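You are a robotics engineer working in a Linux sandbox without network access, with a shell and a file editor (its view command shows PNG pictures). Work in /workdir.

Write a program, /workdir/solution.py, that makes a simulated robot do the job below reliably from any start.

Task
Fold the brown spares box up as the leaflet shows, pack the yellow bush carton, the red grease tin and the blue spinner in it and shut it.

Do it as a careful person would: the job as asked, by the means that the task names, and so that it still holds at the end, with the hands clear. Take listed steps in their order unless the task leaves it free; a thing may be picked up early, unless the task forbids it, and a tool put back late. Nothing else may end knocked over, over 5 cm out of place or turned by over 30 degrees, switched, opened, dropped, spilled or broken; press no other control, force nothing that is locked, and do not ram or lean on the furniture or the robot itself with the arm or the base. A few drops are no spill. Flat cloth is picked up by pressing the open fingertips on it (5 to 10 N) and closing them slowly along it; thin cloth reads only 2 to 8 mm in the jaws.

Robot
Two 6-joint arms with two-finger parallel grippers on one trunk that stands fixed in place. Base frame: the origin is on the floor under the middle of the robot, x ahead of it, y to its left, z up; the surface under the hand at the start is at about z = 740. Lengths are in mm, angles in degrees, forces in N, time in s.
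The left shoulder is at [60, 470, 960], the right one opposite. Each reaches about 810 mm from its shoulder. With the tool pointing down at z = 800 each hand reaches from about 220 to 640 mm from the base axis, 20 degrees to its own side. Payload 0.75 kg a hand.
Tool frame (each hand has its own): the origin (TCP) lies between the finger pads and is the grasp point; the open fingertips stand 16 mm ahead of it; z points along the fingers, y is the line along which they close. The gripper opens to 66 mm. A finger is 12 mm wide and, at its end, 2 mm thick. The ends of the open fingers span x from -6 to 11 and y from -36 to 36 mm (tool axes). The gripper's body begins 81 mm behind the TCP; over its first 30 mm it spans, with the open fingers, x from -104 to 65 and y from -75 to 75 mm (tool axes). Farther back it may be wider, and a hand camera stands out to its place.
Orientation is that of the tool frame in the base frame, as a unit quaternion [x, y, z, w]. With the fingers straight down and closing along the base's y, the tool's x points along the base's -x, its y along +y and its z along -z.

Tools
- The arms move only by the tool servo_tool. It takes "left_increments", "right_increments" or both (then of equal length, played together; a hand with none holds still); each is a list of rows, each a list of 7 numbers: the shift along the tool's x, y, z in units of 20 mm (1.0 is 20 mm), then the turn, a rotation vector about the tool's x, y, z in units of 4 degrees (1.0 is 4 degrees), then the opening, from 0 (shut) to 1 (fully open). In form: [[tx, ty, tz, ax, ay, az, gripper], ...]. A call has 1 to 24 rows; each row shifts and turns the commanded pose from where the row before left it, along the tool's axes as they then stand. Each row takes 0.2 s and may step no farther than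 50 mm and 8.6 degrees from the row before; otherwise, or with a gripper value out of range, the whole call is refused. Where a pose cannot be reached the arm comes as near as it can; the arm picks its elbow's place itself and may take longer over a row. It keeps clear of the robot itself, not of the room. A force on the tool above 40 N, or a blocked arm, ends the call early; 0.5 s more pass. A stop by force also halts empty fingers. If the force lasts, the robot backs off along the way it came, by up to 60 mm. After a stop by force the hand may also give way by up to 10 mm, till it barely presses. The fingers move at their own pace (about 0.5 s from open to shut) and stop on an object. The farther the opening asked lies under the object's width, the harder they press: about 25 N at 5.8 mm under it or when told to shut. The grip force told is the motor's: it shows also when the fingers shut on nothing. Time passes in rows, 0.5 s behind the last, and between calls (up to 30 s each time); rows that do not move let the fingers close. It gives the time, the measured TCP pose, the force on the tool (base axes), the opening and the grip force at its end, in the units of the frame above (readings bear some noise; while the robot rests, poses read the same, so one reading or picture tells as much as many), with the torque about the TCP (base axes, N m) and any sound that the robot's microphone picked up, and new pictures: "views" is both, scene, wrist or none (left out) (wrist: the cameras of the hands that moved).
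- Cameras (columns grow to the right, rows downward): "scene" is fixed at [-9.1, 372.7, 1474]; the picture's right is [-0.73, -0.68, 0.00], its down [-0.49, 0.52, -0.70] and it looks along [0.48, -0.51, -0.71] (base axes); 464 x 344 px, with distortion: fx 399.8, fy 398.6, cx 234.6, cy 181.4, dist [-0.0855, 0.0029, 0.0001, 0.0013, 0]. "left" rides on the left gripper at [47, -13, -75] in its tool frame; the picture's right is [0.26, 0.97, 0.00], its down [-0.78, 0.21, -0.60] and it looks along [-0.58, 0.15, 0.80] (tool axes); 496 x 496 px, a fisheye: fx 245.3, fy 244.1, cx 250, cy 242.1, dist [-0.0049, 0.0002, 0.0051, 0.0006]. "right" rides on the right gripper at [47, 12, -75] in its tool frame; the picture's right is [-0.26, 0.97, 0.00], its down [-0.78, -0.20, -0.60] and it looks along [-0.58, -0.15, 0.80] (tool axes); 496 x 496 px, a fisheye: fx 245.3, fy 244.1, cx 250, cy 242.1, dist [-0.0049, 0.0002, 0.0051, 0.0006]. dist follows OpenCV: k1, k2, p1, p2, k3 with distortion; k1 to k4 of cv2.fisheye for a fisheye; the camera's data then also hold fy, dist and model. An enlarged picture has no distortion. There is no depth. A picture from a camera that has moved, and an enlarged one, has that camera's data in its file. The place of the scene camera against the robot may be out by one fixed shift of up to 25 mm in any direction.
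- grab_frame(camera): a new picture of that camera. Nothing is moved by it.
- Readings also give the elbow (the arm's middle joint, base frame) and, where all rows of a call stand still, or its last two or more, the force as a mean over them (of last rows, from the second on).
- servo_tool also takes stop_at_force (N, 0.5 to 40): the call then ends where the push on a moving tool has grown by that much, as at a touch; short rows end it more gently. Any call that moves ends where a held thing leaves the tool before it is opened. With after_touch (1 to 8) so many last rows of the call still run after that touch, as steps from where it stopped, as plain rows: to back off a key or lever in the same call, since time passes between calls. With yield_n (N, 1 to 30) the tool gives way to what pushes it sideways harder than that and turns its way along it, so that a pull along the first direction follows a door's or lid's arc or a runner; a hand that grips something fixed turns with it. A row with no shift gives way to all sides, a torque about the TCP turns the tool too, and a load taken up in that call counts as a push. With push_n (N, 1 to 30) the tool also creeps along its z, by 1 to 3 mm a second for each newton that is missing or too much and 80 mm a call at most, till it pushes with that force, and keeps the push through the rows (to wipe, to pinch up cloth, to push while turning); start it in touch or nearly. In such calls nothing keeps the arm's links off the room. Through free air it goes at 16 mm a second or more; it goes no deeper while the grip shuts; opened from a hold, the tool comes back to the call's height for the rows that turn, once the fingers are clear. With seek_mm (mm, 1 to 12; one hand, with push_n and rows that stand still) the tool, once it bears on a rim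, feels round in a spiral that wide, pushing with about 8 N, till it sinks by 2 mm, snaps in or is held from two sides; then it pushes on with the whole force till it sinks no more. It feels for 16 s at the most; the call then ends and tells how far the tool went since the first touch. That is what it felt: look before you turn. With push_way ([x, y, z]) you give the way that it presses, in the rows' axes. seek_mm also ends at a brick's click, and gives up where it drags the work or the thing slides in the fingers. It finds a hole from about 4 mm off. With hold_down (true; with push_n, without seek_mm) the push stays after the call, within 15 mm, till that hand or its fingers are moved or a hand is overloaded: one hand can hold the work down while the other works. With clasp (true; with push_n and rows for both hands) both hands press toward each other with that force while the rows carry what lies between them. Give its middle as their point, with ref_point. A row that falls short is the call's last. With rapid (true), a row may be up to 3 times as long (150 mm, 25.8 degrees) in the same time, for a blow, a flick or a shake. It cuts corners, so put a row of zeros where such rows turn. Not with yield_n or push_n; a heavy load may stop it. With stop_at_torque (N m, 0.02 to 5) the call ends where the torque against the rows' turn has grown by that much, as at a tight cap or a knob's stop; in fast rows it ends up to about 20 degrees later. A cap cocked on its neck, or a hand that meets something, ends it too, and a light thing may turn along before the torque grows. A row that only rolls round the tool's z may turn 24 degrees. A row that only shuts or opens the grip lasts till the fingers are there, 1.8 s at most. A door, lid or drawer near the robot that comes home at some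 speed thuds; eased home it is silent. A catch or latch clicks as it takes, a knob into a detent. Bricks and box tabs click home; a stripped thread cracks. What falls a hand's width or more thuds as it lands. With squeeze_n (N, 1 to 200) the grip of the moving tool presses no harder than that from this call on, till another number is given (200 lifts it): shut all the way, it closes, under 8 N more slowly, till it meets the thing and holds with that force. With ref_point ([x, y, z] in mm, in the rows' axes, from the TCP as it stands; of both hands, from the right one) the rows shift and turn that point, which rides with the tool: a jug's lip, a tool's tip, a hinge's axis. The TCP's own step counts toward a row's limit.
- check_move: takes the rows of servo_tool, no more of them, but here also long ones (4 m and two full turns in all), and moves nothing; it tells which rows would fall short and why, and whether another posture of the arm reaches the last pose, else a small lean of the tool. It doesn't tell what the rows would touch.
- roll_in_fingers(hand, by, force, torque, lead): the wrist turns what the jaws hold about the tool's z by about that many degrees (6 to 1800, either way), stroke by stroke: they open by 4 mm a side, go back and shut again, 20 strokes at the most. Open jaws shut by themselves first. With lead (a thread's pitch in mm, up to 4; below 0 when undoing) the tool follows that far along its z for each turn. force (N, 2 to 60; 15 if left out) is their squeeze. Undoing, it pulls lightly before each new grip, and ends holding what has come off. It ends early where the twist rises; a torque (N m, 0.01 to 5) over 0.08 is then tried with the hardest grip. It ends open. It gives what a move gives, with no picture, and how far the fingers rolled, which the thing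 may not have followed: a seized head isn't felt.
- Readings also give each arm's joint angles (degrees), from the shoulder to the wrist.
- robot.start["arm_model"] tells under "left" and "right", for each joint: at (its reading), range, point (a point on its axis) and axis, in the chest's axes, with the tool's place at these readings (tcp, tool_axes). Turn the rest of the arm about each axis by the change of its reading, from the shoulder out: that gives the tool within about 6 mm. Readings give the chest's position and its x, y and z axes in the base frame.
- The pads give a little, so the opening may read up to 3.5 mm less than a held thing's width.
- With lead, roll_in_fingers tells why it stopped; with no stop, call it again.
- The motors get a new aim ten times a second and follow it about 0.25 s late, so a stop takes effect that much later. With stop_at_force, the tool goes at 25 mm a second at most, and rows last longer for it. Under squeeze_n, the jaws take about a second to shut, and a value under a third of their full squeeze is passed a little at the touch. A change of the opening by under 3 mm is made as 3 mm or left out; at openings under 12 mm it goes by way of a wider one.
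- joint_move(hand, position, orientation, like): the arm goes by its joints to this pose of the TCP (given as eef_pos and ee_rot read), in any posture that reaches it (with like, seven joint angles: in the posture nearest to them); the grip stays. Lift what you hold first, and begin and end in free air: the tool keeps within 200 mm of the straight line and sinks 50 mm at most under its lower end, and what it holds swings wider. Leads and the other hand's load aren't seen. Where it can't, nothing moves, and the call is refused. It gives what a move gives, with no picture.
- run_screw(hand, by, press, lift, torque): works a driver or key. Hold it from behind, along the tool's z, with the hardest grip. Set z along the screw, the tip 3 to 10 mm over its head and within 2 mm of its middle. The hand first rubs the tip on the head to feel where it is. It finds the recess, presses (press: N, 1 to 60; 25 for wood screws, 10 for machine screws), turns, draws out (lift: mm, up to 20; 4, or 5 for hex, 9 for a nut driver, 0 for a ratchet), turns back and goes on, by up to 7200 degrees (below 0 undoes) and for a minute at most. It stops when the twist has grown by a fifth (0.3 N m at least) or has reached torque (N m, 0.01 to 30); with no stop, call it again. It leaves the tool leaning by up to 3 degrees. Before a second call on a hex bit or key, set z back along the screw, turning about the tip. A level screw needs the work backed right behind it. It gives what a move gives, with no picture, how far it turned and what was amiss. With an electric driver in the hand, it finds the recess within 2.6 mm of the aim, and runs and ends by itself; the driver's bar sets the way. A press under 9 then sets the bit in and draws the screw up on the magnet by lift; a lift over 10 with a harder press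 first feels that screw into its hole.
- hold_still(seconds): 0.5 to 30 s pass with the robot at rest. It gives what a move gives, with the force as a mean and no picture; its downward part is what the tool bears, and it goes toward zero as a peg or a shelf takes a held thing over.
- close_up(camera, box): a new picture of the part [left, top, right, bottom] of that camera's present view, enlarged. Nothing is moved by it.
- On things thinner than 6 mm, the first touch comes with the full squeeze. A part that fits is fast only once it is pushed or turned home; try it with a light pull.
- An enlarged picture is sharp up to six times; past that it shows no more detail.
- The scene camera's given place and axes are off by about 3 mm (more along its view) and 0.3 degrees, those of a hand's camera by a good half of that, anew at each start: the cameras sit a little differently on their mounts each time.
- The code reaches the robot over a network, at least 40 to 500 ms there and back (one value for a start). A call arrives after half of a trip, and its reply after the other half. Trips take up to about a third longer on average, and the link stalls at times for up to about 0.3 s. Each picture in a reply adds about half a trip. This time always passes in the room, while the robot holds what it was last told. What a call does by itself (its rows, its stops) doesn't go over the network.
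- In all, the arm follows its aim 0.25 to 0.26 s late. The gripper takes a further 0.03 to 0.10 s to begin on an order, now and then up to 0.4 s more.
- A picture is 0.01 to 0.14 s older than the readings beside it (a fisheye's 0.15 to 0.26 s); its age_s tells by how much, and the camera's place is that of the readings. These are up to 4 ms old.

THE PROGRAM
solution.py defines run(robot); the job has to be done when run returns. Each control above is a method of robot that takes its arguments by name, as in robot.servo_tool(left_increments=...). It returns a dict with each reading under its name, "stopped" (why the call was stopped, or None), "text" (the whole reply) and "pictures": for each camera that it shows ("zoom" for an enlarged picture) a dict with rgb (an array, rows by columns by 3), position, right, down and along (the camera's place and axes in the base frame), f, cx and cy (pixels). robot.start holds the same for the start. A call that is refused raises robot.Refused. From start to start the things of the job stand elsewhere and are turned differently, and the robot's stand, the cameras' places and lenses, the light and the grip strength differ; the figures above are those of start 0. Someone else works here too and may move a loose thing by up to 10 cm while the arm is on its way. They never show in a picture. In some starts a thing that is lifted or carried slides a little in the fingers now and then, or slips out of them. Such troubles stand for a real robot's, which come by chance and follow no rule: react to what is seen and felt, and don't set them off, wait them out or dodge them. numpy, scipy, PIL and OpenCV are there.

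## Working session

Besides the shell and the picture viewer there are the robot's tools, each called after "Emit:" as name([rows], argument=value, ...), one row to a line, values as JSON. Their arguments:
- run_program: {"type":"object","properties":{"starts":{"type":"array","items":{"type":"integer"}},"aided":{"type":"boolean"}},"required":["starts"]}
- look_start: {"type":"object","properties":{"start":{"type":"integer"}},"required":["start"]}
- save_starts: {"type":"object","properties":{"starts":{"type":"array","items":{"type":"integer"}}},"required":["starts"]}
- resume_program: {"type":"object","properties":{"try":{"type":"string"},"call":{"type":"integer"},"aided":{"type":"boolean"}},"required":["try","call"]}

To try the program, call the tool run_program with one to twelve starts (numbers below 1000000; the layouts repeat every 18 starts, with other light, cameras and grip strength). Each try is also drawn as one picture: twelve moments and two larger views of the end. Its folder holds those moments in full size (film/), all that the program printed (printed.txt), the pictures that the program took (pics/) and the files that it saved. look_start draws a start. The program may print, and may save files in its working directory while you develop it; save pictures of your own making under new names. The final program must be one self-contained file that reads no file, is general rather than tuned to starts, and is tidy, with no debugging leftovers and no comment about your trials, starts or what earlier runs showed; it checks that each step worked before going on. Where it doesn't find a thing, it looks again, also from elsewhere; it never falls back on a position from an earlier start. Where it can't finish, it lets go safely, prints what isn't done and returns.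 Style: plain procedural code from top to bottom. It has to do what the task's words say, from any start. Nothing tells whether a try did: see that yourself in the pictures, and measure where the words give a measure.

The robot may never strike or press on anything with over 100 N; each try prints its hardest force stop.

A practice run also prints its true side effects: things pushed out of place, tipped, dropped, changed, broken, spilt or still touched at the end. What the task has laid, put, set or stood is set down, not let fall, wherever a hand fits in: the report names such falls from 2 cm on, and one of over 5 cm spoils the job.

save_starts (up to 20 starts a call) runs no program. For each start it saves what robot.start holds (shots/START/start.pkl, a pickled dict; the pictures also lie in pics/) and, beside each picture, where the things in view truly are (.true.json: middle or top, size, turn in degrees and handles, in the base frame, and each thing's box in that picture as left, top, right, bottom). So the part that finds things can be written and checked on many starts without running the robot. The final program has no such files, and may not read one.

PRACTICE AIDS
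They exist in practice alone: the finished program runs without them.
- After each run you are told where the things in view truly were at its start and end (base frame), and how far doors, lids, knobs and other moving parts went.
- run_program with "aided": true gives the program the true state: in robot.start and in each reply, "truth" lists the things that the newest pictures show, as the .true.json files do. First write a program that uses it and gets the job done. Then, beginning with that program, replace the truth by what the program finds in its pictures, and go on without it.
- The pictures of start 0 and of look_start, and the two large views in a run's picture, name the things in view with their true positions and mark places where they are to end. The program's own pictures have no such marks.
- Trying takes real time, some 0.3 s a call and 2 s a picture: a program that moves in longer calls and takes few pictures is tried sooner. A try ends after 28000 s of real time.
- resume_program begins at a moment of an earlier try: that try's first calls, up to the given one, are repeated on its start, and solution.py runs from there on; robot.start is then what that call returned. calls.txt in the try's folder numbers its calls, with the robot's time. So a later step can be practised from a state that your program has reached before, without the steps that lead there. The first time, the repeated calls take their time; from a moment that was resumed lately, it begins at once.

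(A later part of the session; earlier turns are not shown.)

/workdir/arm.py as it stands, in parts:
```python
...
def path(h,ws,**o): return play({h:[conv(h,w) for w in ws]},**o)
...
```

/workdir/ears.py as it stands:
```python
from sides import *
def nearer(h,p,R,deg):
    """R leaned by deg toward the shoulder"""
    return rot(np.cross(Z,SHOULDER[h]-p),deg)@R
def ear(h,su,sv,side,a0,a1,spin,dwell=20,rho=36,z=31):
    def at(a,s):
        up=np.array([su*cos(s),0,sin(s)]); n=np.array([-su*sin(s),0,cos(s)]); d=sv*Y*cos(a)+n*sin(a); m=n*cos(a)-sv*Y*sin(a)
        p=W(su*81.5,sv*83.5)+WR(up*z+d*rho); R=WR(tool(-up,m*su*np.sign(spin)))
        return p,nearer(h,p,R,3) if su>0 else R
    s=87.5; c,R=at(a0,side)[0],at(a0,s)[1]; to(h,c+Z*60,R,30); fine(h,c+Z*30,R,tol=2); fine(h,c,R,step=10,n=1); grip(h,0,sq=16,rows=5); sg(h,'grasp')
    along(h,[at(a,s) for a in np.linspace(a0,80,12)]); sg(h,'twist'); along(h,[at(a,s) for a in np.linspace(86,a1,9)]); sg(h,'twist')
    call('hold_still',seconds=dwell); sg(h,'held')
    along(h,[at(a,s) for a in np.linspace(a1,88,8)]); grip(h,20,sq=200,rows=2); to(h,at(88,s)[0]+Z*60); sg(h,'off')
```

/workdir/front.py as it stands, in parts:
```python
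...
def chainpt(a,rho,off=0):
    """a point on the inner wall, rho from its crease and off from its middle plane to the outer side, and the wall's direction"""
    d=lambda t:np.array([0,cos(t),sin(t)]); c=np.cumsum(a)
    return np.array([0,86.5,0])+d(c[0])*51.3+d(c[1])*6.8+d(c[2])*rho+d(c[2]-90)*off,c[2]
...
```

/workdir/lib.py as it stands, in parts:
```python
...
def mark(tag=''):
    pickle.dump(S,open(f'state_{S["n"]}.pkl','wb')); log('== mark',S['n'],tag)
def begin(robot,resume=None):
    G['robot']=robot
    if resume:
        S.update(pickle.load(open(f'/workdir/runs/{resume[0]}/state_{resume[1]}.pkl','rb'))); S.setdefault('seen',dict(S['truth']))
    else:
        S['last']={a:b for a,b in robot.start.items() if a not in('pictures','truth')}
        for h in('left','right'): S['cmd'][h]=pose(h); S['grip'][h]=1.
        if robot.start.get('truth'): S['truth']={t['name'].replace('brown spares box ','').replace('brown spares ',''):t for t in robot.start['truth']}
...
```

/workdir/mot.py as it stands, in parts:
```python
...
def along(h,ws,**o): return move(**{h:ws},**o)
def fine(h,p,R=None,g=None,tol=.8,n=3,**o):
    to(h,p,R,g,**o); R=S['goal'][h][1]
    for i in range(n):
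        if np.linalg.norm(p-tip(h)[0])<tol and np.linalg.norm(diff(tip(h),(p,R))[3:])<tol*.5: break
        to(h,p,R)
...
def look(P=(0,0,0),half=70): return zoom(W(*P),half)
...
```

```bash
cd /workdir && cat mot.py fold.py front.py solution.py
```

```text
from arm import *
BAND=np.array([.1,.55,.42,.25,.25,.25])
STIFF=np.array([75,280,215,78,37,10.4])
def six(F): return np.r_[F,0,0,0][:6]
def at(r,F): return np.r_[F,np.cross(r,F)]
def diff(a,b): return np.r_[a[0]-b[0],np.degrees(Rot.from_matrix(a[1]@b[1].T).as_rotvec())]
def shifted(a,x): return a[0]+x[:3],Rot.from_rotvec(np.radians(x[3:])).as_matrix()@a[1]
def tojoints(h,a,x):
    J=basis(h,*a); Wt=np.array([1,1,1,4,4,4])[:,None]; J=J*Wt
    return np.linalg.solve(J.T@J+np.eye(6)*.05,J.T@(x*Wt[:,0]))
def loadlead(h,a,F):
    pts,axs=chain(h,*a); t=a[0]+a[1]@TIP
    return np.degrees((np.cross(axs,(t-pts)/1000)@F[:3]+axs@six(F)[3:]/1000)/STIFF)
def friction(h,a):
    pts,axs=chain(h,*a); m=np.array([pts[0]+pts[2],pts[2]+pts[3],pts[3]+a[0]])/2000*[[1],[1],[1]]; w=np.array([1,1,1.2])
    g1=w@(np.cross(m-pts[1]/1000,Z)@axs[1]); g2=w[1:]@(np.cross(m[1:]-pts[2]/1000,Z)@axs[2])
    return np.array([.12,.16+.67*abs(g1),.2+.52*abs(g2),.18,.22,.19]),np.array([0,1.08*g1-.13,.58*g2,0,0,0])
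def move(step=30,turn=6.5,rest=1,**kw):
    """left=/right= lists of (tip, R, gap mm); load {hand: force that the tip is to exert}"""
    paths={h:kw.pop(h) for h in('left','right') if h in kw}; S.setdefault('load',{'left':np.zeros(3),'right':np.zeros(3)})
    cur={h:(*tip(h),S['grip'][h]*66,six(S['load'][h])) for h in paths}; dense={h:[] for h in paths}
    for k in range(max(len(p) for p in paths.values())):
        goal={}
        for h in paths:
            w=list(paths[h][min(k,len(paths[h])-1)])+[None]*3; goal[h]=tuple(cur[h][i] if w[i] is None else six(w[i]) if i==3 else w[i] for i in range(4))
        n=max(1,*[int(np.ceil(max(np.linalg.norm(diff(goal[h],cur[h])[:3])/step,np.linalg.norm(diff(goal[h],cur[h])[3:])/turn)-1e-6)) for h in paths])
        for h in paths:
            dense[h]+=[(*interp(cur[h],goal[h],i/n),cur[h][2]+(goal[h][2]-cur[h][2])*i/n,cur[h][3]+(goal[h][3]-cur[h][3])*i/n) for i in range(1,n+1)]; cur[h]=goal[h]
    out={}; clearance(dense)
    for h in paths:
        prev=pose(h); F0=S['load'][h]; S['load'][h]=cur[h][3]
        BAND,sag=friction(h,prev); lead=np.clip(tojoints(h,prev,diff(S['cmd'][h],prev))-loadlead(h,prev,F0)-sag,-BAND-.7,BAND+.7); out[h]=[]
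        for t,R,g,F in dense[h]:
            a=read_of(h,t-R@TIP,R); dq=tojoints(h,a,diff(a,prev)); prev=a; BAND,sag=friction(h,a); BAND=BAND*np.interp(-F[2],[6,12],[1,0])
            lead=np.where(dq>0,np.maximum(lead,np.minimum(lead+8*dq,BAND)),np.minimum(lead,np.maximum(lead+8*dq,-BAND)))
            lead+=(np.clip(lead,-BAND,BAND)-lead)*(np.minimum(abs(dq),1) if F[2]>-6 else 1)
            out[h].append((*shifted(a,basis(h,*a)@(lead+sag+loadlead(h,a,F))),g/66))
        out[h]+=[out[h][-1]]*rest
    S.setdefault('goal',{}).update(cur)
    return play(out,step=49,turn=8.5,**kw)
def unwind(h,a,b):
    """the pose half way from a to b that keeps the wrist roll within its range"""
    ja,jb=[joints(h,p-R@TIP,R)[3] for p,R in(a,b)]
    p,R=interp((a[0],a[1]@rot(Z,-ja)),(b[0],b[1]@rot(Z,-jb)),.5)
    return p,R@rot(Z,(ja+jb)/2)
def to(h,p=None,R=None,g=None,F=None,**o):
    ws=[(p,R,g,None if F is None else np.array(F,float))]; a=tip(h)
    if R is not None and np.linalg.norm(diff(a,(a[0],R))[3:])>70: ws.insert(0,unwind(h,a,(a[0] if p is None else p,R)))
    return move(**{h:ws},**o)
def along(h,ws,**o): return move(**{h:ws},**o)
def fine(h,p,R=None,g=None,tol=.8,n=3,**o):
    to(h,p,R,g,**o); R=S['goal'][h][1]
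    for i in range(n):
        if np.linalg.norm(p-tip(h)[0])<tol and np.linalg.norm(diff(tip(h),(p,R))[3:])<tol*.5: break
        to(h,p,R)
def grip(h,g,sq=None,rows=1,**o):
    if sq: o['squeeze_n']=sq
    return play({h:[(*S['cmd'][h],g/66)]*rows},**o)
def gap(h): return S['last'][h+'_finger_gap']
def sg(h,tag=''):
    p,R=tip(h); g=S['goal'][h]; e=diff((p,R),g)
    log(S['n'],tag,h[0],B(p),'err',S['box'][0].T@e[:3],e[3:],'F',force(h).round(),'g',gap(h),S['last'][h+'_gripper_force'],'|',brief())

def home():
    for h,p in(('left',[330,250,1000]),('right',[330,-250,1000])):
        call('joint_move',hand=h,position=p,orientation=[0,1,0,0]); S['cmd'][h]=(np.array(p,float),DOWN)
def look(P=(0,0,0),half=70): return zoom(W(*P),half)
def turn(h,piv,ax,deg,g=None,per=6,**o):
    p,R=tip(h); n=int(np.ceil(abs(deg)/per))
    return along(h,[(piv+rot(ax,a)@(p-piv),rot(ax,a)@R,None) for a in np.linspace(0,deg,n+1)[1:]],**o)

def hold(h,u,v,R,F=18,z=1.5):
    c=W(u,v,z+abs(R[2,0])*5); to(h,c+Z*70,R,0); fine(h,c+Z*6,R,tol=1.5); to(h,c,R,step=3,F=-5*Z); to(h,F=-F*Z,rest=2); sg(h,'hold')
def _grid(x,y,z,s=12): return np.array(np.meshgrid(*[np.linspace(a,b,int((b-a)/s)+2) for a,b in(x,y,z)])).reshape(3,-1).T
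BODY=np.vstack([_grid((-30,30),(-75,75),(-125,-81)),_grid((-112,0),(-25,25),(-150,-84)),_grid((30,65),(-35,35),(-130,-70)),_grid((-35,35),(-35,35),(-230,-125))])
def cloud(t,R,g):
    f=[[x*np.interp(b,[0,62,97],[5,31,31])+3.5*(b<10),s*(g/2+y),16-b] for b in range(0,97,6) for x in(-1,0,1) for s in(-1,1) for y in(b*.087,min(2+b*.45,26))]
    return t-R@TIP+np.vstack([f,BODY])@R.T
def clearance(dense):
    from scipy.spatial import cKDTree
    n=len(next(iter(dense.values()))); m=1e9; lo=1e9; plat=1e9
    for i in range(n):
        c={h:cloud(*(dense[h][i][:3] if h in dense else(*tip(h),gap(h)))) for h in('left','right')}
        m=min(m,cKDTree(c['left']).query(c['right'])[0].min())
        for h in dense:
            b=c[h][-len(BODY):]; lo=min(lo,b[:,2].min()-748); plat=min(plat,np.r_[999,b[b[:,2]<840,0]].min())
    if (m<15 or lo<12 or plat<195) and not G.get('quiet'): log(f'   !! hands {m:.0f} low {lo:.0f} platform-x {plat:.0f}')
from mot import *
sin=lambda a:np.sin(np.radians(a)); cos=lambda a:np.cos(np.radians(a))
def across(out,spin,pitch):
    if abs(out[0])>.5: out=X
    """hand down, fingers closing along out; pitch leans it about that line"""
    return WR(rot(out,pitch)@rot(Z,spin)@DOWN)
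def crack(h,root,out,r,d,spin,pitch=0,lean=45,sq=16,Fz=22,name='',dwell=0):
    R0=across(out,spin,pitch); root=W(*root,0); out=WR(np.array(out,float)); ax=np.cross(out,Z); dz=abs(R0[2,0])*5
    inner=root-out*d+Z*(1.5+dz)
    def at(l,g,p): return p+rot(ax,l)@out*g/2,rot(ax,l)@R0
    g=min(r+d+4.5,66); c,R=at(-2.1,g,inner)
    to(h,c+Z*60,R,g); fine(h,c+Z*4,R,n=4); to(h,c,R,F=-Fz*Z,step=1.5); sg(h,'down')
    g1=r+d-.5; p=tip(h)[0]; to(h,p-out*(g-g1)/2,R,0,squeeze_n=sq,rest=3); sg(h,'pinch')
    g1=gap(h); inner=tip(h)[0]-rot(ax,-2)@out*g1/2; d=g1-r+.5
    for L in(np.arange(2,25,4),np.linspace(28,lean,4)):
        along(h,[(*at(l,d*cos(l)+np.sqrt(r*r-(d*sin(l+2))**2)-.5,inner),0) for l in L],rest=0); sg(h,'lean')
    if dwell: call('hold_still',seconds=dwell)
    p,R=tip(h); y=rot(ax,lean)@out; g=min(gap(h)+8,66)
    to(h,p+y*4+Z*2,R,g,F=0*Z); along(h,[(p+y*4-R[:,2]*25+Z*10,R),(p+Z*70,rot(ax,lean/2)@R0)]); sg(h,'off')
def hook(h,root,out,r,a0,a1,spin,pitch=0,dwell=20,lean=-8,g=36):
    R0=across(out,spin,pitch); root=W(*root,0); out=WR(np.array(out,float)); ax=np.cross(out,Z); R=rot(ax,lean)@R0; y=rot(ax,lean)@out
    deep=min(12,r*sin(a0)-3); up=rot(ax,lean-5)@Z
    def at(a):
        e=rot(ax,a)@out; n=rot(ax,a)@Z
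        pad=root+e*r-n*1.5-up*deep if a<90+lean-5 else root+e*(r-deep)-n*(1.5+abs(R[2,0])*5*max(0,-cos(a)))
        return pad-y*g/2,R,g
    c=at(a0)[0]; to(h,c+out*6+Z*50,R,g); fine(h,c+out*5,R,tol=1.2); sg(h,'beside')
    for A in(np.linspace(a0,70,8),np.linspace(76,115,6),np.linspace(120,a1,6)):
        along(h,[(*at(a),rot(ax,a)@Z*3.5+rot(ax,a)@out*(-2 if a<60 else 0)) for a in A]); sg(h,'fold')
    to(h,*at(a1)); sg(h,'fold')
    call('hold_still',seconds=dwell); sg(h,'held')
    along(h,[(*at(a),0*Z) for a in np.linspace(a1,70,8)]+[(at(70)[0]+Z*45,)]); sg(h,'off')
from ears import *
def lift(h,v0,sv,path,g=44,lean=5):
    out=WR(sv*Y); ax=np.cross(out,Z); R=rot(ax,-lean)@WR(DOWN); y=rot(ax,-lean)@out*g/2; c=W(0,v0,-1.2)-y
    to(h,c+out*8+Z*50,R,g); fine(h,c+out*8+Z*3,R); to(h,c+out*7-Z,R,step=2); sg(h,'down')
    along(h,[(c,R),(c,R,None,-out*5-Z*2)],step=2); sg(h,'push')
    along(h,[(c-out*d+Z*z,R,g,-out*P+Z*L) for d,z,P,L in path],rest=0,step=6); sg(h,'lift')
    p=tip(h)[0]; to(h,p+out*15+Z*15,F=0*Z); sg(h,'off')
FRONT=[(0,3,7,0),(2,14,9,-1),(8,30,12,-3),(14,40,12,-3.5),(22,47,9,-3),(30,52,6,-3)]
def chainpt(a,rho,off=0):
    """a point on the inner wall, rho from its crease and off from its middle plane to the outer side, and the wall's direction"""
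    d=lambda t:np.array([0,cos(t),sin(t)]); c=np.cumsum(a)
    return np.array([0,86.5,0])+d(c[0])*51.3+d(c[1])*6.8+d(c[2])*rho+d(c[2]-90)*off,c[2]
def raise_front(h,a0):
    Rt=lambda phi:WR(rot(X,phi-90)@DOWN); g=24; R=Rt(45); y=WR(rot(X,-45)@Y)*g/2; rho=24
    c=W(0,193,.6)
    to(h,c-y+WR(Y*12+Z*40),R,g); fine(h,c-y+WR(Y*8)+Z*2,R); along(h,[(c-y+WR(Y*5),R),(W(0,187.5,.6)-y,R)],step=3); sg(h,'under')
    along(h,[(W(*chainpt(a,r,2)[0])-y,R,g,WR(Z*2-Y*1)) for a,r in(((5,4,14),44),((10,6,16),38),((14,8,16),32),((18,8,16),rho))]); sg(h,'ramp')
    to(h,W(*chainpt((20,8,16),rho)[0]),R,0,squeeze_n=20,rest=4); sg(h,'grasp')
    for A in((25,32,40,50,60),(70,80,90)):
        ws=[]
        for a in A:
            p,phi=chainpt((a,np.interp(a,[20,90],[8,3]),np.interp(a,[20,90],[16,10])),rho); ws.append((W(*p),Rt(phi),0,WR(rot(X,a)@Z*2.5)))
        along(h,ws); sg(h,'raise')
    call('hold_still',seconds=10)
    along(h,[(W(*chainpt((a,3,10),rho)[0]),Rt(a+13),0,0*Z) for a in(80,70,60,52)]); grip(h,24,sq=200,rows=2); p,R=tip(h); to(h,p-R[:,2]*50); sg(h,'let go')
def push_over(h,a0,rho=13,u=-30):
    def at(a,l,f,off=1.5):
        p,phi=chainpt(a,rho,off); return W(*(p+X*u+rot(X,-l)@Y*7.5)),WR(rot(X,-l)@rot(Y,-20)@rot(Z,90)@DOWN),0,WR(rot(X,phi)@Z*f)
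    c,R=at(a0,42,0,off=18)[:2]; to(h,c+WR(Y*40+Z*30),R,0); fine(h,c,R,tol=1.5); sg(h,'behind')
    along(h,[at(np.array(a0)+(np.array([91,8,18])-a0)*t,42-8*t,2.5) for t in np.linspace(0,1,6)]); sg(h,'up')
    along(h,[at((91,t,i),l,f) for t,i,l,f in((17,24,33,6),(28,26,32,8),(40,27,30,8))]); sg(h,'over')
    along(h,[at((91,t,i),l,f) for t,i,l,f in((46,30,24,9),(52,33,18,10))]); sg(h,'over')
    R=WR(rot(X,-10)@rot(Y,-20)@rot(Z,90)@DOWN); to(h,W(u,77,56),R,0,WR(-Z*32-Y*4),rest=2); sg(h,'press')
def tuckin(h,tilt=46,u=30):
    R=WR(rot(X,tilt)@DOWN)
    def at(i,rho=36,off=3.5,f=2): return W(*(chainpt((90,90,i),rho,off)[0]+X*u+Z*np.interp(i,[0,90],[4,2]))),R,0,WR(rot(X,180+i)@Z*f)
    to(h,W(u,0,60),R,0); to(h,W(u,5,80),R); to(h,W(u,42,75),R); sg(h,'above')
    for A in((0,15,30),(42,54),(62,70),(76,82),(86,90)):
        along(h,[at(i) for i in A]); sg(h,'down')
    sg('left')
    for f in(6,12): to(h,F=WR(Y*f),rest=2); sg(h,f'push{f}')
def roll(h,a0):
    R=WR(DOWN)
    def at(a,rho,back=None,off=2.5,f=2.5):
        p,phi=chainpt(a,rho,off); p=p+Y*(1 if phi<200 else 0); g=min(56,back-p[1]) if back else 56
        return W(*(p+Y*g/2)),R,g,WR(rot(X,phi)@Z*f*np.array([0,phi<200,1]))
    c=at(a0,26,off=14)[0]; to(h,c+Z*50+WR(Y*10),R,56); fine(h,c,R,tol=1.5); sg(h,'behind')
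    along(h,[at(np.array(a0)+(np.array([87,72,18])-a0)*t,26) for t in np.linspace(0,1,6)]); sg(h,'up')
    along(h,[at((88,t,i),27,93,f=5) for t,i in((80,22),(88,28))]); sg(h,'over')
    for A in(((38,28),(48,30)),((56,32),(65,34)),((73,36),(80,37))):
        along(h,[at((90,90,i),r,88.5,f=4) for i,r in A],squeeze_n=25); sg(h,'down')
    look((0,60,30),40)
    to(h,W(0,83.1,13),R,0,-6*Z,rest=4); sg(h,'pinch')
    grip(h,30,sq=200,rows=3); sg(h,'open'); to(h,W(0,83,110),F=0*Z); sg(h,'off')
import sys; sys.path.insert(0,'/workdir')
from front import *
@guarded
def run(robot):
    begin(robot,('065_start11',267)); h='left'
    to(h,W(-30,86,53),F=WR(-Z*32-Y*5),rest=3); sg(h); call('hold_still',seconds=12); sg(h,'held')
    to(h,F=0*Z); along(h,[(W(-30,95,66),),(W(-30,135,100),)]); sg(h,'off'); boxtruth(); mark()
    roll('left',(now('fw'),now('top'),now('in'))); look((0,60,30),40); mark()
```

```bash
cd /workdir && cat stage.py sides.py ears.py model.py cal.py dev.py last.sh tile.py top.py
```

```text
from fold import *
def facing(h,y):
    """hand down, closing along y, turned the way that keeps the wrist roll small"""
    c=[tool(-Z,s*np.array(y,float)) for s in(1,-1)]; want=rot(Z,-40 if h=='left' else 40)@DOWN
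    return max(c,key=lambda R:R[:,1]@want[:,1])
def reach(h,p,R,lim=565):
    for a in np.arange(0,46,2.):
        c=min((rot(R[:,1],s*a)@R for s in(1,-1)),key=lambda Q:np.linalg.norm(p-216*Q[:,2]-SHOULDER[h]))
        if np.linalg.norm(p-216*c[:,2]-SHOULDER[h])<lim: return c,a
    return c,99
def park():
    T=S['truth']; b=T['black work board']['centre']; h='left'; xs=max(b[0]-120,300); ys=max(b[1]+390+45,290)
    for k,n in enumerate(('yellow bush carton','red grease tin','blue spinner')):
        t=T[n]; p=np.array(t['centre'],float)
        ys_=[rot(Z,t['yaw'])@Y] if k==0 else [X]
        R0=facing(h,ys_[0]); R,a=reach(h,p,R0); c=p-Z*5
        to(h,c+Z*80,R,66); fine(h,c+Z*25,R,tol=2); to(h,c,R,step=10); grip(h,0,sq=8,rows=6); sg(h,'grip')
        d=np.array([xs,ys+80*(2-k),740+6.]); R2=facing(h,X)@R0.T@R
        along(h,[(c+Z*70,R),(d+Z*70,R2),(d+Z*10,R2)]); sg(h,'over'); to(h,d,R2,step=4); grip(h,66,rows=3); to(h,d+Z*70)
def drag(goal,yaw=0,F=10):
    h='right'; c=W(0,-75,1.5); R=WR(rot(Z,90)@DOWN)
    to(h,c+Z*60,R,66); fine(h,c+Z*5,R); to(h,c,R,F=-F*Z,step=2.5); sg(h,'press')
    Rg=rot(Z,yaw); g=np.array([*goal,749.5])+Rg@[0,-75,1.5]; d=unit(g-c)
    to(h,g,Rg@rot(Z,90)@DOWN,F=-F*Z+d*F*.4,step=12); sg(h,'dragged'); to(h,F=0*Z); to(h,g+Z*70)
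def yaw(): return np.degrees(np.arctan2(S['box'][0][1,0],S['box'][0][0,0]))

MID=-75j
def slid(t,q,c,d,n=8):
    """box place t and heading q (complex) after its edge point c has been pushed by d"""
    for i in range(n):
        r=q*(c-MID); p=t+q*c; q=q*np.exp(1j*(np.conj(r)*d/n).imag/(155**2+abs(r)**2)); t=p+d/n-q*c
    return t,q
def square(goal=390+0j):
    h='right'
    for k in range(9):
        t=complex(*S['box'][1][:2]); q=np.exp(1j*np.radians(yaw())); log('box',S['box'][1],yaw()); e=goal-t
        if abs(e.real)<9 and e.imag<12 and abs(yaw())<2.5: return True
        cost=lambda t,q:(t-goal).real**2+((t-goal).imag*(.4 if (t-goal).imag<0 else 1))**2+(300*np.angle(q))**2
        spots=[(-343j,1j)]+[(complex(s*u,v),-s) for s in(-1,1) for u,v in((120,-235),(130.8,-120),(132.3,-70),(132.3,-20),(132.3,40))]
        _,c,n,d=min(((cost(*slid(t,q,c,d)),c,n,d) for c,n in spots for a in np.radians(np.arange(-24,25,4)) for L in np.arange(8,141,6) for d in[q*n*np.exp(1j*a)*L]),key=lambda r:r[0])
        log('   push',c,np.round(d),'expect',np.round(slid(t,q,c,d)[0]),np.degrees(np.angle(slid(t,q,c,d)[1])))
        n=WR(np.array([n.real,n.imag,0.])); d=np.array([d.real,d.imag,0]); p=W(c.real,c.imag,0)
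        R0=rot(np.cross(n,Z),5)@facing(h,n); y=R0[:,1]*np.sign(R0[:,1]@n); R,a=reach(h,p+y*33,R0,560); p=p+y*33+Z*(6*sin(a)-.4)
        to(h,p-n*14+Z*60,R,66); fine(h,p-n*14+Z*4,R,tol=1.2); along(h,[(p-n*12,R),(p-n*3,R)],step=3); sg(h,'down')
        for s in np.linspace(0,1,int(np.linalg.norm(d)/25)+2)[1:]: to(h,p+d*s,R,step=4); sg(h,'  pushed')
        along(h,[(p+d-n*6+Z*4,R),(p+d-n*8+Z*60,R)]); boxtruth()
from stage import *
def need(ok,why):
    if not ok: look(); raise RuntimeError(why)
def crack(h,root,out,r,spin,pitch=0,d=11,lean=34,sq=10,Fz=26,side=4):
    R0=across(out,spin,pitch); root=W(*root,0); out=WR(np.array(out,float)); ax=np.cross(out,Z); dz=5*sin(abs(pitch))
    def pose_(l,g,p): return p+rot(ax,l)@out*g/2,rot(ax,l)@R0
    inner=root-out*d+Z*(1.5+dz); g=min(r+d+4.5,66); c,R=pose_(-1.7,g,inner); down=at(-out*g/2,-Fz*Z)
    to(h,c+Z*60,R,g); fine(h,c+Z*4,R,n=4); along(h,[(c,R),(c,R,None,down*.3),(c,R,None,down)],step=2); sg(h,'down')
    bias=0
    for k in range(4):
        p,Q=tip(h); y=Q[:,1]*np.sign(Q[:,1]@out); low=-y[2]*g; log('   outer tip low by',low)
        if abs(low-1.9)<.45: break
        bias+=np.degrees((low-1.9)/g)*.8; to(h,c,rot(ax,bias)@R)
    R=rot(ax,bias)@R
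    g1=r+d-.5; inner=tip(h)[0]-y*g/2; c=pose_(-1.7,g1,inner)[0]
    to(h,c,R,0,down+six(-out*side*.8),squeeze_n=sq,rest=4); sg(h,'pinch')
    need(abs(gap(h)-g1)<6,'no pinch')
    g1=gap(h); inner=tip(h)[0]-y*g1/2; d=g1-r+.5
    k=lambda l:np.interp(l,[14,24],[1,.8])
    ws=[(*pose_(l,d*cos(l)+np.sqrt(r*r-(d*sin(l+2))**2)-.5,inner),0,down*k(l)+at(rot(ax,l)@out*g/2,rot(ax,l)@(Z*np.interp(l,[-2,12,25],[0,6,3])-out*side*k(l)))) for l in np.arange(2,lean+1,4)]
    for w in ws:
        along(h,[w],rest=0); sg(h,'lean')
        if gap(h)<r-1: break
    p,R=w[:2]; y=R[:,1]*np.sign(R[:,1]@out); w=(66-g1)/2+1; S['grip'][h]=1
    along(h,[(p+y*w,R,66,down*.3),(p+y*w+Z*3,R,66,0*Z),(p+y*w-R[:,2]*20+Z*10,R),(p+Z*60,R0)],squeeze_n=200); sg(h,'off')
def sweep(h,root,out,r,a0,a1,spin,pitch=0,dwell=20,lean=1,g=60,P=5):
    R0=across(out,spin,pitch); root=W(*root,0); out=WR(np.array(out,float)); ax=np.cross(out,Z); R=rot(ax,-lean)@R0; y=rot(ax,-lean)@out
    deep=min(11,r*sin(a0)-3); up=rot(ax,-lean-5)@Z; dz=Z*6*sin(abs(pitch))
    def at(a):
        e=rot(ax,a)@out; n=rot(ax,a)@Z
        return root+(e*r-up*deep if a<85-lean else e*(r-deep))-n*1.5-y*g/2+dz,R,g
    c=at(a0)[0]; to(h,c+out*14+Z*25,R,g); fine(h,c+out*7,R,tol=1.2); to(h,c,R,step=3); sg(h,'beside')
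    A=np.r_[a0,np.arange(a0,45,3),np.linspace(max(a0,45),a1,int((a1-max(a0,45))/6)+2)]
    along(h,[(*at(a),rot(ax,a)@(Z*3-out*np.interp(a,[30,60],[P,0]))) for a in A]); sg(h,'fold')
    if dwell:
        to(h,*at(a1)); sg(h,'fold'); [call('hold_still',seconds=min(30,dwell-t)) for t in range(0,dwell,30)]; sg(h,'held')
    along(h,[(*at(a),0*Z) for a in np.linspace(a1,70,8)]+[(at(70)[0]+Z*45,)]); sg(h,'off')
def release(h):
    to(h,F=0*Z); p,R=tip(h); to(h,p-R[:,2]*25+Z*50)
def side(su):
    name,root,spin,pitch,spot,tilt=('sF',(81.5,-55),90,22,(-35,50),30) if su>0 else('sN',(-81.5,-45),-90,8,(45,50),35)
    hold('left',*spot,WR(rot(X,-tilt)@DOWN),16); boxtruth()
    crack('right',root,su*X,50.8,spin,pitch=pitch); boxtruth(); need(now(name)>8,'flat')
    sweep('right',root,su*X,50.8,now(name),120,spin,pitch=pitch,dwell=0); boxtruth(); mark(); a1=150
    for k in range(3):
        sweep('right',root,su*X,50.8,now(name),a1,spin,pitch=pitch); boxtruth(); log('rest',now(name))
        if now(name)>88.8: break
        a1+=(91-now(name))/.6
    to('right',W(0,-150,150)); release('left'); boxtruth(); mark()
from sides import *
def nearer(h,p,R,deg):
    """R leaned by deg toward the shoulder"""
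    return rot(np.cross(Z,SHOULDER[h]-p),deg)@R
def ear(h,su,sv,side,a0,a1,spin,dwell=20,rho=36,z=31):
    def at(a,s):
        up=np.array([su*cos(s),0,sin(s)]); n=np.array([-su*sin(s),0,cos(s)]); d=sv*Y*cos(a)+n*sin(a); m=n*cos(a)-sv*Y*sin(a)
        p=W(su*81.5,sv*83.5)+WR(up*z+d*rho); R=WR(tool(-up,m*su*np.sign(spin)))
        return p,nearer(h,p,R,3) if su>0 else R
    s=87.5; c,R=at(a0,side)[0],at(a0,s)[1]; to(h,c+Z*60,R,30); fine(h,c+Z*30,R,tol=2); fine(h,c,R,step=10,n=1); grip(h,0,sq=16,rows=5); sg(h,'grasp')
    along(h,[at(a,s) for a in np.linspace(a0,80,12)]); sg(h,'twist'); along(h,[at(a,s) for a in np.linspace(86,a1,9)]); sg(h,'twist')
    call('hold_still',seconds=dwell); sg(h,'held')
    along(h,[at(a,s) for a in np.linspace(a1,88,8)]); grip(h,20,sq=200,rows=2); to(h,at(88,s)[0]+Z*60); sg(h,'off')
import numpy as np, cv2
from scipy.spatial.transform import Rotation as Rot
from dev import project
ZB=749.5; HT=1.5
def mirror(poly): return [(-u,v) for u,v in poly][::-1]
SIDE=[(81.5,-83.5),(132.3,-83.5),(132.3,83.5),(81.5,83.5)]
EARF=[(85,83.5),(130.8,83.5),(130.8,123),(120.8,143),(85,143)]
EARB=[(u,-v) for u,v in EARF][::-1]
WING=[(77.5,-294.5),(120,-278),(120,-192),(112,-175),(103,-161),(95,-151.5),(86,-146),(77.5,-144.5)]
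# name: parent, hinge point, hinge axis, outline (counter-clockwise, flat blank)
PANELS={
 'base':(None,None,None,[(-81.5,-86.5),(81.5,-86.5),(81.5,86.5),(-81.5,86.5)]),
 'sideF':('base',(81.5,0),(0,-1),SIDE),'sideN':('base',(-81.5,0),(0,1),mirror(SIDE)),
 'earFF':('sideF',(0,83.5),(1,0),EARF),'earNF':('sideN',(0,83.5),(1,0),mirror(EARF)),
 'earFB':('sideF',(0,-83.5),(-1,0),EARB),'earNB':('sideN',(0,-83.5),(-1,0),mirror(EARB)),
 'front':('base',(0,86.5),(1,0),[(-81.5,86.5),(81.5,86.5),(83,93),(83,137.8),(-83,137.8),(-83,93)]),
 'top':('front',(0,137.8),(1,0),[(-79,137.8),(79,137.8),(79,144.6),(-79,144.6)]),
 'inner':('top',(0,144.6),(1,0),[(-79,144.6),(79,144.6),(76,193.8),(62,193.8),(60,196.8),(30,196.8),(28,193.8),(-28,193.8),(-30,196.8),(-60,196.8),(-62,193.8),(-76,193.8)]),
 'back':('base',(0,-86.5),(-1,0),[(-81.5,-138),(81.5,-138),(81.5,-86.5),(-81.5,-86.5)]),
 'lid':('back',(0,-138),(-1,0),[(-77.5,-301),(77.5,-301),(77.5,-138),(-77.5,-138)]),
 'wingF':('lid',(77.5,0),(0,-1),WING),'wingN':('lid',(-77.5,0),(0,1),mirror(WING)),
 'tuck':('lid',(0,-301),(-1,0),[(-61,-343),(61,-343),(72,-301),(-72,-301)])}
SLOTS=[[(26.5,77.5),(26.5,82.3),(63,82.3),(63,77.5)]]; SLOTS.append(mirror(SLOTS[0]))
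def frames(ang):
    F={}
    for n,(par,pt,ax,_) in PANELS.items():
        if par is None: F[n]=(np.eye(3),np.zeros(3)); continue
        r=Rot.from_rotvec(np.array([*ax,0.])*np.radians(ang.get(n,0))).as_matrix(); p=np.array([*pt,0.])
        R,t=F[par]; F[n]=(R@r,R@(p-r@p)+t)
    return F
def inside(poly,P):
    poly=np.array(poly,float); a=poly; b=np.roll(poly,-1,0); x=P[:,:1]; y=P[:,1:2]
    c=((a[:,1]>y)!=(b[:,1]>y))&(x<(b[:,0]-a[:,0])*(y-a[:,1])/(b[:,1]-a[:,1]+1e-12)+a[:,0])
    return c.sum(1)%2==1
def samples(step=5):
    out=[]
    for n,(_,_,_,poly) in PANELS.items():
        for pl in [poly]+(SLOTS if n=='base' else []):
            pl=np.array(pl,float)
            for a,b in zip(pl,np.roll(pl,-1,0)):
                L=np.linalg.norm(b-a); k=int(L/step)
                if L<4: continue
                k=max(k,1); t=(b-a)/L
                for i in range(k):
                    p=a+(b-a)*(i+.5)/k; q=(p+np.array([t[1],-t[0]])*.7)[None]
                    crease=pl.shape[0]==len(poly) and np.allclose(pl,poly) and any(inside(P[3],q)[0] for m,P in PANELS.items() if m!=n)
                    out.append((n,p,t,crease))
    return out
SM=samples()
if __name__=='__main__':
    from PIL import Image
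    im=np.array(Image.open('rect.png')); 
    for n,p,t,cr in SM:
        x=(p[0]/1.005+ (899-502)/3+17.3-150+150)*3; 
        x=(p[0]/1.005)*3+(899-502); y=646.5-p[1]/1.005*3
        cv2.circle(im,(int(x),int(y)),2,(0,0,255) if cr else (255,0,0),-1)
    Image.fromarray(np.rot90(im)).save('v.png')
import sys,pickle
from model import *
np.set_printoptions(precision=1, suppress=True, linewidth=200)
from PIL import Image
E_=[s for s in SM if not s[3]]
P0=np.array([[*s[1],HT] for s in E_]); N0=np.array([[s[2][1],-s[2][0],0] for s in E_])
def fingermask(pic):
    g=cv2.GaussianBlur(pic['rgb'].astype(np.float32).max(2),(0,0),1); return g
def fit(pic,tcp,Rb,tb,x0=None,draw=None):
    rgb=pic['rgb'].astype(np.float32)
    L=cv2.GaussianBlur(rgb[...,0],(0,0),.7)
    W=P0@Rb.T+tb; WN=N0@Rb.T
    def cam(x):
        R=Rot.from_rotvec(np.radians(x[3:])).as_matrix(); c=dict(pic)
        c['position']=tcp+x[:3]+R@(pic['position']-tcp)
        for k in('right','down','along'): c[k]=R@pic[k]
        return c
    x=np.zeros(6) if x0 is None else x0.copy()
    for rng in (24,18,12,8,6,4,3,2,2):
        c=cam(x); q=project(c,W); t=project(c,W+np.cross([0,0,1],WN)*.5)-q; n=np.c_[t[:,1],-t[:,0]]; n/=np.linalg.norm(n,axis=1)[:,None]
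        n*=np.sign(((project(c,W+WN*.5)-q)*n).sum(1))[:,None]
        s=np.arange(-rng-1,rng+1.01,.5); Q=(q[:,None]+n[:,None]*s[None,:,None]).astype(np.float32)
        pr=cv2.remap(L,Q[...,0],Q[...,1],cv2.INTER_LINEAR)
        g=(pr[:,:-4]-pr[:,4:]); ss=s[2:-2]; k=np.argmax(g*np.exp(-.5*(ss/rng)**2),1); i=np.arange(len(q))
        kk=np.clip(k,1,g.shape[1]-2); d=ss[kk]+.5*np.clip(.5*(g[i,kk-1]-g[i,kk+1])/(g[i,kk-1]-2*g[i,kk]+g[i,kk+1]-1e-6),-1,1)
        ok=(g[i,k]>15)&(np.linalg.norm(q-[pic['cx'],pic['cy']],axis=1)<250)&(q>3).all(1)&(q<492).all(1)&(pr[i,np.minimum(k+7,len(s)-1)]>38)
        tgt=q+n*d[:,None]
        for it in range(4):
            f=lambda x:((project(cam(x),W)-tgt)*n).sum(1)[ok]
            r=f(x); J=np.stack([(f(x+e*.01)-r)/.01 for e in np.eye(6)],1); w=1/(1+(r/(rng/5))**2)**2
            x=x-np.linalg.solve((J.T*w)@J+np.eye(6)*1e-2,(J.T*w)@r)
    r=f(x)
    if draw is not None:
        im=pic['rgb'].copy()
        for p,o in zip(project(cam(x),W),ok):
            if 0<p[0]<495 and 0<p[1]<495: im[int(p[1]+.5),int(p[0]+.5)]=(0,255,0) if o else (255,0,0)
        draw.append(im)
    return x,(np.abs(r)<1).sum(),ok.sum(),np.median(np.abs(r))
def boxpose(T):
    c=np.array(T['box']['centre'],float); num=0;den=0
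    A=[];B=[]
    for k,uv in(('box',(0,0)),('right side',(-107,0)),('left side',(107,0)),('front wall',(0,112.2)),('back wall',(0,-112.2)),('inner wall',(0,169.5)),('lid',(0,-219.5)),('lid flap',(0,-321.5)),('wall top',(0,141.2)),('right back ear',(-107.5,-111.5)),('left back ear',(107.5,-111.5))):
        if k in T: A.append(complex(*uv)); B.append(complex(*T[k]['centre'][:2]))
    A=np.array(A);B=np.array(B); z=np.sum((B-B.mean())*np.conj(A-A.mean())); z/=abs(z); t=B.mean()-z*A.mean()
    return Rot.from_rotvec([0,0,np.angle(z)]).as_matrix(),np.array([t.real,t.imag,ZB])
if __name__=='__main__':
    data,T=pickle.load(open(sys.argv[1]+'/cal.pkl','rb')); Rb,tb=boxpose(T); ims=[]; out=[]
    for h,r,pic in data:
        tcp=np.array(r[h+'_eef_pos']); R=Rot.from_quat(r[h+'_ee_rot']).as_matrix()
        x,a,b,m=fit(pic,tcp,Rb,tb,draw=ims); out.append((h,r,x,a,b,m))
        print(h[0],x[:3],x[3:],'tool',R.T@x[:3],R.T@x[3:],a,b,round(m,2),np.array(r[h+'_joint angles'])[[0,1,3,4,5,6]].round())
    pickle.dump(out,open(sys.argv[1]+'/err.pkl','wb'))
    Image.fromarray(np.vstack([np.hstack(ims[i*3:i*3+3]) for i in range(2)])).save('v.png')
import numpy as np, cv2, pickle, json
from scipy.spatial.transform import Rotation as Rot
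np.set_printoptions(precision=1, suppress=True, linewidth=160)
def project(pic,P):
    P=np.asarray(P,float); d=P-pic['position']
    x=d@np.asarray(pic['right']); y=d@np.asarray(pic['down']); z=d@np.asarray(pic['along'])
    m=pic.get('model'); f=pic['f']; fy=pic.get('fy',f)
    if m=='fisheye':
        r=np.hypot(x,y)+1e-9; t=np.arctan2(r,z); k=pic['dist']
        td=t*(1+k[0]*t**2+k[1]*t**4+k[2]*t**6+k[3]*t**8); a=x/r*td; b=y/r*td
    else:
        a=x/z; b=y/z
        if m=='radial':
            k=pic['dist']; r2=a*a+b*b; s=1+k[0]*r2+k[1]*r2**2+k[4]*r2**3
            a,b=a*s+2*k[2]*a*b+k[3]*(r2+2*a*a), b*s+k[2]*(r2+2*b*b)+2*k[3]*a*b
    return np.stack([f*a+pic['cx'],fy*b+pic['cy']],-1)
def loadpic(path):
    from PIL import Image
    p=json.load(open(path+'.json')); p={k:(np.array(v) if isinstance(v,list) else v) for k,v in p.items()}
    p['rgb']=np.array(Image.open(path+'.png').convert('RGB')); return p
d=$(ls -d /workdir/runs/*/ | tail -1); echo $d; cut -c1-230 $d/log.txt | tail -${1:-70}; n=${2:-9}; f=$(ls $d/pics/*${3:-zoom}.png 2>/dev/null| tail -$n); [ -n "$f" ] && python3 /workdir/tile.py 3 ${4:-1} $f; tail -5 $d/printed.txt | cut -c1-300
import sys, numpy as np
from PIL import Image, ImageDraw
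def tile(files,out,cols=3,scale=1.0):
    ims=[Image.open(f).convert('RGB') for f in files]
    if scale!=1: ims=[i.resize((int(i.width*scale),int(i.height*scale)),Image.LANCZOS) for i in ims]
    w=max(i.width for i in ims); h=max(i.height for i in ims)
    rows=(len(ims)+cols-1)//cols
    o=Image.new('RGB',(w*min(cols,len(ims)),h*rows))
    for k,i in enumerate(ims):
        ImageDraw.Draw(i).text((3,3),files[k].split('/')[-1][:-4],fill=(255,255,0))
        o.paste(i,((k%cols)*w,(k//cols)*h))
    o.save(out)
if __name__=='__main__':
    tile(sys.argv[3:],'/workdir/v.png',int(sys.argv[1]),float(sys.argv[2]))
import sys,pickle,json,glob
from dev import *
from PIL import Image, ImageDraw
def rect(pic,z=745,x=(150,720),y=(-60,560),s=.6):
    X,Y=np.meshgrid(np.arange(x[1],x[0],-1/s),np.arange(y[1],y[0],-1/s),indexing='ij')
    P=np.stack([X,Y,0*X+z],-1); q=project(pic,P).astype(np.float32)
    d=P-pic['position']; ok=(d@np.asarray(pic['along']))/np.linalg.norm(d,axis=-1)>.55
    return cv2.remap(pic['rgb'],q[...,0],q[...,1],cv2.INTER_LINEAR)*ok[...,None]
ims=[]
for k in map(int,sys.argv[1:]):
    im=Image.fromarray(rect(loadpic(f'shots/{k}/pics/000_left')).astype(np.uint8)); d=ImageDraw.Draw(im); d.text((2,2),str(k),fill=(255,255,0))
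    for x in range(200,701,100):
        for y in range(0,501,100): d.ellipse([(560-y)*.6-1,(720-x)*.6-1,(560-y)*.6+1,(720-x)*.6+1],fill=(0,255,255) if (x,y)!=(400,300) else (255,0,0))
    ims.append(np.array(im))
Image.fromarray(np.vstack([np.hstack(ims[i:i+4]) for i in range(0,len(ims),4)])).save('v.png')
```

```bash
cd /workdir && cat runs/066_start11/log.txt | tail -40; ls runs/066_start11 runs/066_start11/pics; ls start0/pics; cat shots/11/pics/*scene.true.json | head -c 5000
```

```text
268  l [-30.4  81.5  57.2] err [-0.4 -4.5  4.2] [-0.1  0.1 -0.1] F [ 7. -7. 30.] g 0.0 20.4 | box[ 0. -0.  0.] y-4 t0 fw=83 in=24 eFF=88 sF=84 eNB=-12 eNF=88 sN=84 top=66
269 held l [-30.7  83.2  55.2] err [-0.7 -2.8  2.2] [ 0.2  0.1 -0.3] F [ 6. -4. 29.] g 0.0 20.1 | box[ 0. -0.  0.] y-4 t0 fw=80 in=17 eFF=88 sF=87 eNB=-12 eNF=88 sN=87 top=80
271 off l [-31.6 135.1 100. ] err [-1.6  0.1 -0. ] [0.3 0.2 0.1] F [  7. -10.  -5.] g 0.0 20.5 | box[ 0. -0.  0.] y-4 t0 fw=53 in=17 eFF=85 sF=82 eNB=-12 eNF=85 sN=87 top=46
== mark 271 
275 behind l [ -0.8 146.7  76.2] err [-0.8 -0.6 -0.8] [-0.1  0.3  0.3] F [-0.  1. -3.] g 56.0 0.0 | box[ 0. -0.  0.] y-4 t0 fw=53 in=17 eFF=85 sF=82 eNB=-12 eNF=85 sN=87 top=46
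276 up l [-0.8 84.3 58.6] err [-0.8 -1.7  1.1] [-0.  -0.1 -0.2] F [-8. 11.  4.] g 56.0 0.1 | box[ 0. -0.  0.] y-4 t0 fw=86 in=25 eFF=100 sF=83 eNB=-12 eNF=89 sN=86 top=64
277 over l [-1.3 76.8 40.4] err [-1.3  2.4 -2.7] [0.3 0.3 0.6] F [-2.  3.  7.] g 37.1 0.8 | box[ 0. -0.  0.] y-4 t0 fw=86 in=35 eFF=89 sF=89 eNB=-12 eNF=89 sN=89 top=87
278 down l [-1.1 74.7 29. ] err [-1.1  1.6 -1.7] [ 0.3  0.3 -0.1] F [-2.  3.  6.] g 31.4 0.1 | box[ 0. -0.  0.] y-4 t0 fw=90 in=42 eFF=91 sF=90 eNB=-12 eNF=90 sN=90 top=96
   >> 279 stopped in row 3 (left hand): the held thing left the tool; the commanded pose is now the measured one
279 down l [ 0.6 76.6 21.8] err [0.6 0.8 0.3] [ 0.1 -0.  -0.1] F [ 4. -6.  1.] g 24.3 2.3 | box[ 0. -0.  0.] y-4 t0 fw=89 in=57 eFF=90 sF=90 eNB=-12 eNF=90 sN=90 top=97
280 down l [ 0.9 78.  21.3] err [ 0.9 -1.7  6. ] [-0.3 -0.1 -0. ] F [ 7. -7.  7.] g 20.1 9.8 | box[ 0. -0.  0.] y-4 t0 fw=89 in=64 eFF=90 sF=90 eNB=-12 eNF=90 sN=90 top=96
282 pinch l [ 1.1 78.7 21.5] err [ 1.1 -4.4  8.5] [-1.  -0.7 -0.2] F [ 6. -8. 10.] g 18.7 22.3 | box[ 0. -0.  0.] y-4 t0 fw=89 in=70 eFF=90 sF=90 eNB=-12 eNF=90 sN=90 top=91
283 open l [ 0.4 80.6 17.2] err [ 0.4 -2.5  4.2] [-0.4 -0.6 -0.3] F [-1.  0.  6.] g 29.9 0.9 | box[ 0. -0.  0.] y-4 t0 fw=89 in=65 eFF=90 sF=90 eNB=-12 eNF=90 sN=90 top=95
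284 off l [  4.8  82.2 122.5] err [ 4.8 -0.8 12.5] [-1.3 -0.8  0.3] F [ 2. -3. -6.] g 29.6 0.1 | box[1. 7. 0.] y-4 t0 fw=53 in=37 eFF=85 sF=82 eNB=-12 eNF=85 sN=87 top=55
== mark 285 
runs/066_start11:
calls.txt
film
film.png
log.txt
pics
printed.txt
solution.py
state_271.pkl
state_285.pkl
trace.pkl

runs/066_start11/pics:
346_zoom.json
346_zoom.png
350_zoom.json
350_zoom.png
000_left.json
000_left.png
000_right.json
000_right.png
000_scene.json
000_scene.png
{"time_s": 0.0, "things": [{"name": "brown spares box", "centre": [402.0, -103.0, 749.0], "size": [163.0, 173.0, 3.0], "yaw": -180.0, "tilt": 0, "foot_top_z": [748.0, 751.0], "box": [207, 145, 297, 221]}, {"name": "yellow bush carton", "centre": [435.0, 186.0, 758.0], "size": [56.0, 36.0, 20.0], "yaw": -17.0, "tilt": 0, "foot_top_z": [748.0, 768.0], "box": [145, 226, 168, 255]}, {"name": "brown spares box inside", "top": [402.0, -105.0, 751.0], "size": [136.0, 136.0], "yaw": -180.0}, {"name": "red grease tin", "centre": [329.0, 254.0, 755.0], "size": [44.0, 44.0, 20.0], "yaw": -84.0, "tilt": 14, "foot_top_z": [739.0, 770.0], "box": [151, 281, 172, 302]}, {"name": "blue spinner", "centre": [360.0, 171.0, 758.0], "size": [42.0, 42.0, 20.0], "yaw": -111.0, "tilt": 0, "foot_top_z": [748.0, 768.0], "box": [172, 247, 191, 268]}, {"name": "brown spares box right side", "centre": [295.0, -103.0, 749.0], "moves": "turns", "axis": [0.0, 1.0, 0.0], "pivot": [321.0, -103.0, 749.0], "now": -0.0, "shut_open": [90.0, 0.0], "box": [252, 181, 312, 232]}, {"name": "black work board", "centre": [402.0, -150.0, 744.0], "size": [780.0, 350.0, 8.0], "yaw": -90.0, "tilt": 0, "foot_top_z": [740.0, 748.0], "box": [113, 74, 398, 321]}, {"name": "brown spares box right front ear", "centre": [295.0, 9.0, 749.0], "handles": [[299.0, 32.0, 749.0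]], "moves": "turns", "axis": [1.0, 0.0, 0.0], "pivot": [294.0, -20.0, 749.0], "now": -0.0, "shut_open": [90.0, 0.0], "box": [236, 220, 266, 246]}, {"name": "brown spares box front wall", "centre": [402.0, 9.0, 749.0], "moves": "turns", "axis": [1.0, 0.0, 0.0], "pivot": [402.0, -17.0, 749.0], "now": -0.0, "shut_open": [90.0, 0.0], "box": [191, 181, 251, 233]}, {"name": "brown spares box right back ear", "centre": [295.0, -215.0, 749.0], "handles": [[299.0, -237.0, 749.0]], "moves": "turns", "axis": [-1.0, 0.0, 0.0], "pivot": [294.0, -187.0, 749.0], "now": 0.0, "shut_open": [90.0, 0.0], "box": [298, 169, 322, 191]}, {"name": "brown spares box back wall", "centre": [402.0, -216.0, 749.0], "moves": "turns", "axis": [-1.0, 0.0, 0.0], "pivot": [402.0, -190.0, 749.0], "now": -0.0, "shut_open": [90.0, 0.0], "box": [253, 137, 310, 180]}, {"name": "brown spares box wall top", "centre": [402.0, 38.0, 749.0], "moves": "turns", "axis": [1.0, 0.0, 0.0], "pivot": [402.0, 34.0, 749.0], "now": 0.0, "shut_open": [90.0, 0.0], "box": [191, 192, 236, 234]}, {"name": "brown spares box left side", "centre": [509.0, -103.0, 749.0], "moves": "turns", "axis": [0.0, -1.0, 0.0], "pivot": [484.0, -103.0, 749.0], "now": -0.0, "shut_open": [90.0, 0.0], "box": [195, 136, 253, 180]}, {"name": "brown spares box inner wall", "centre": [402.0, 66.0, 749.0], "handles": [[402.0, 83.0, 749.0]], "moves": "turns", "axis": [1.0, 0.0, 0.0], "pivot": [402.0, 41.0, 749.0], "now": 0.0, "shut_open": [90.0, 0.0], "box": [177, 194, 233, 246]}, {"name": "brown spares box left front ear", "centre": [509.0, 9.0, 749.0], "handles": [[499.0, 32.0, 749.0]], "moves": "turns", "axis": [1.0, 0.0, 0.0], "pivot": [510.0, -20.0, 749.0], "now": -0.0, "shut_open": [90.0, 0.0], "box": [181, 169, 207, 192]}, {"name": "purple plug", "centre":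 [493.0, 341.0, 746.0], "size": [12.0, 12.0, 50.0], "yaw": 90.0, "tilt": 90, "foot_top_z": [740.0, 752.0]}]}
```

View /workdir/start0/pics/000_scene.png

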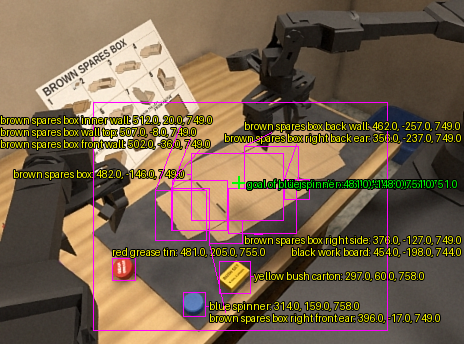

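```bash
cd /workdir && cat > solution.py <<'E'
import sys; sys.path.insert(0,'/workdir')
from front import *
@guarded
def run(robot):
    begin(robot,('066_start11',271)); h='left'; a0=(now('fw'),now('top'),now('in'))
    R=WR(DOWN)
    def at(a,rho,back=None,off=2.5,f=2.5):
        p,phi=chainpt(a,rho,off); p=p+Y*(1 if phi<200 else 0); g=min(56,back-p[1]) if back else 56
        return W(*(p+Y*g/2)),R,g,WR(rot(X,phi)@Z*f*np.array([0,phi<200,1]))
    c=at(a0,26,off=14)[0]; to(h,c+Z*50+WR(Y*10),R,56); fine(h,c,R,tol=1.5); sg(h,'behind')
    along(h,[at(np.array(a0)+(np.array([87,72,18])-a0)*t,26) for t in np.linspace(0,1,6)]); sg(h,'up')
    along(h,[at((88,t,i),27,93,f=5) for t,i in((80,22),(88,28))]); sg(h,'over')
    for A in(((38,28),(48,30)),((56,32),(62,34))):
        along(h,[at((90,90,i),r,88.5,f=4) for i,r in A],squeeze_n=25); sg(h,'down')
    mark()
    to(h,W(0,78.5,20),R,0,0*Z,rest=4); sg(h,'pinch'); mark()
    for l in(4,8,12,16):
        g=gap(h); Q=WR(rot(X,-l)@DOWN); to(h,W(*(np.array([0,88,20.5])-rot(X,-l)@Y*g/2)),Q,0,2*Z,rest=3); sg(h,f'lean{l}')
    look((0,60,30),40); mark()
E
```

```text
(no output)
```

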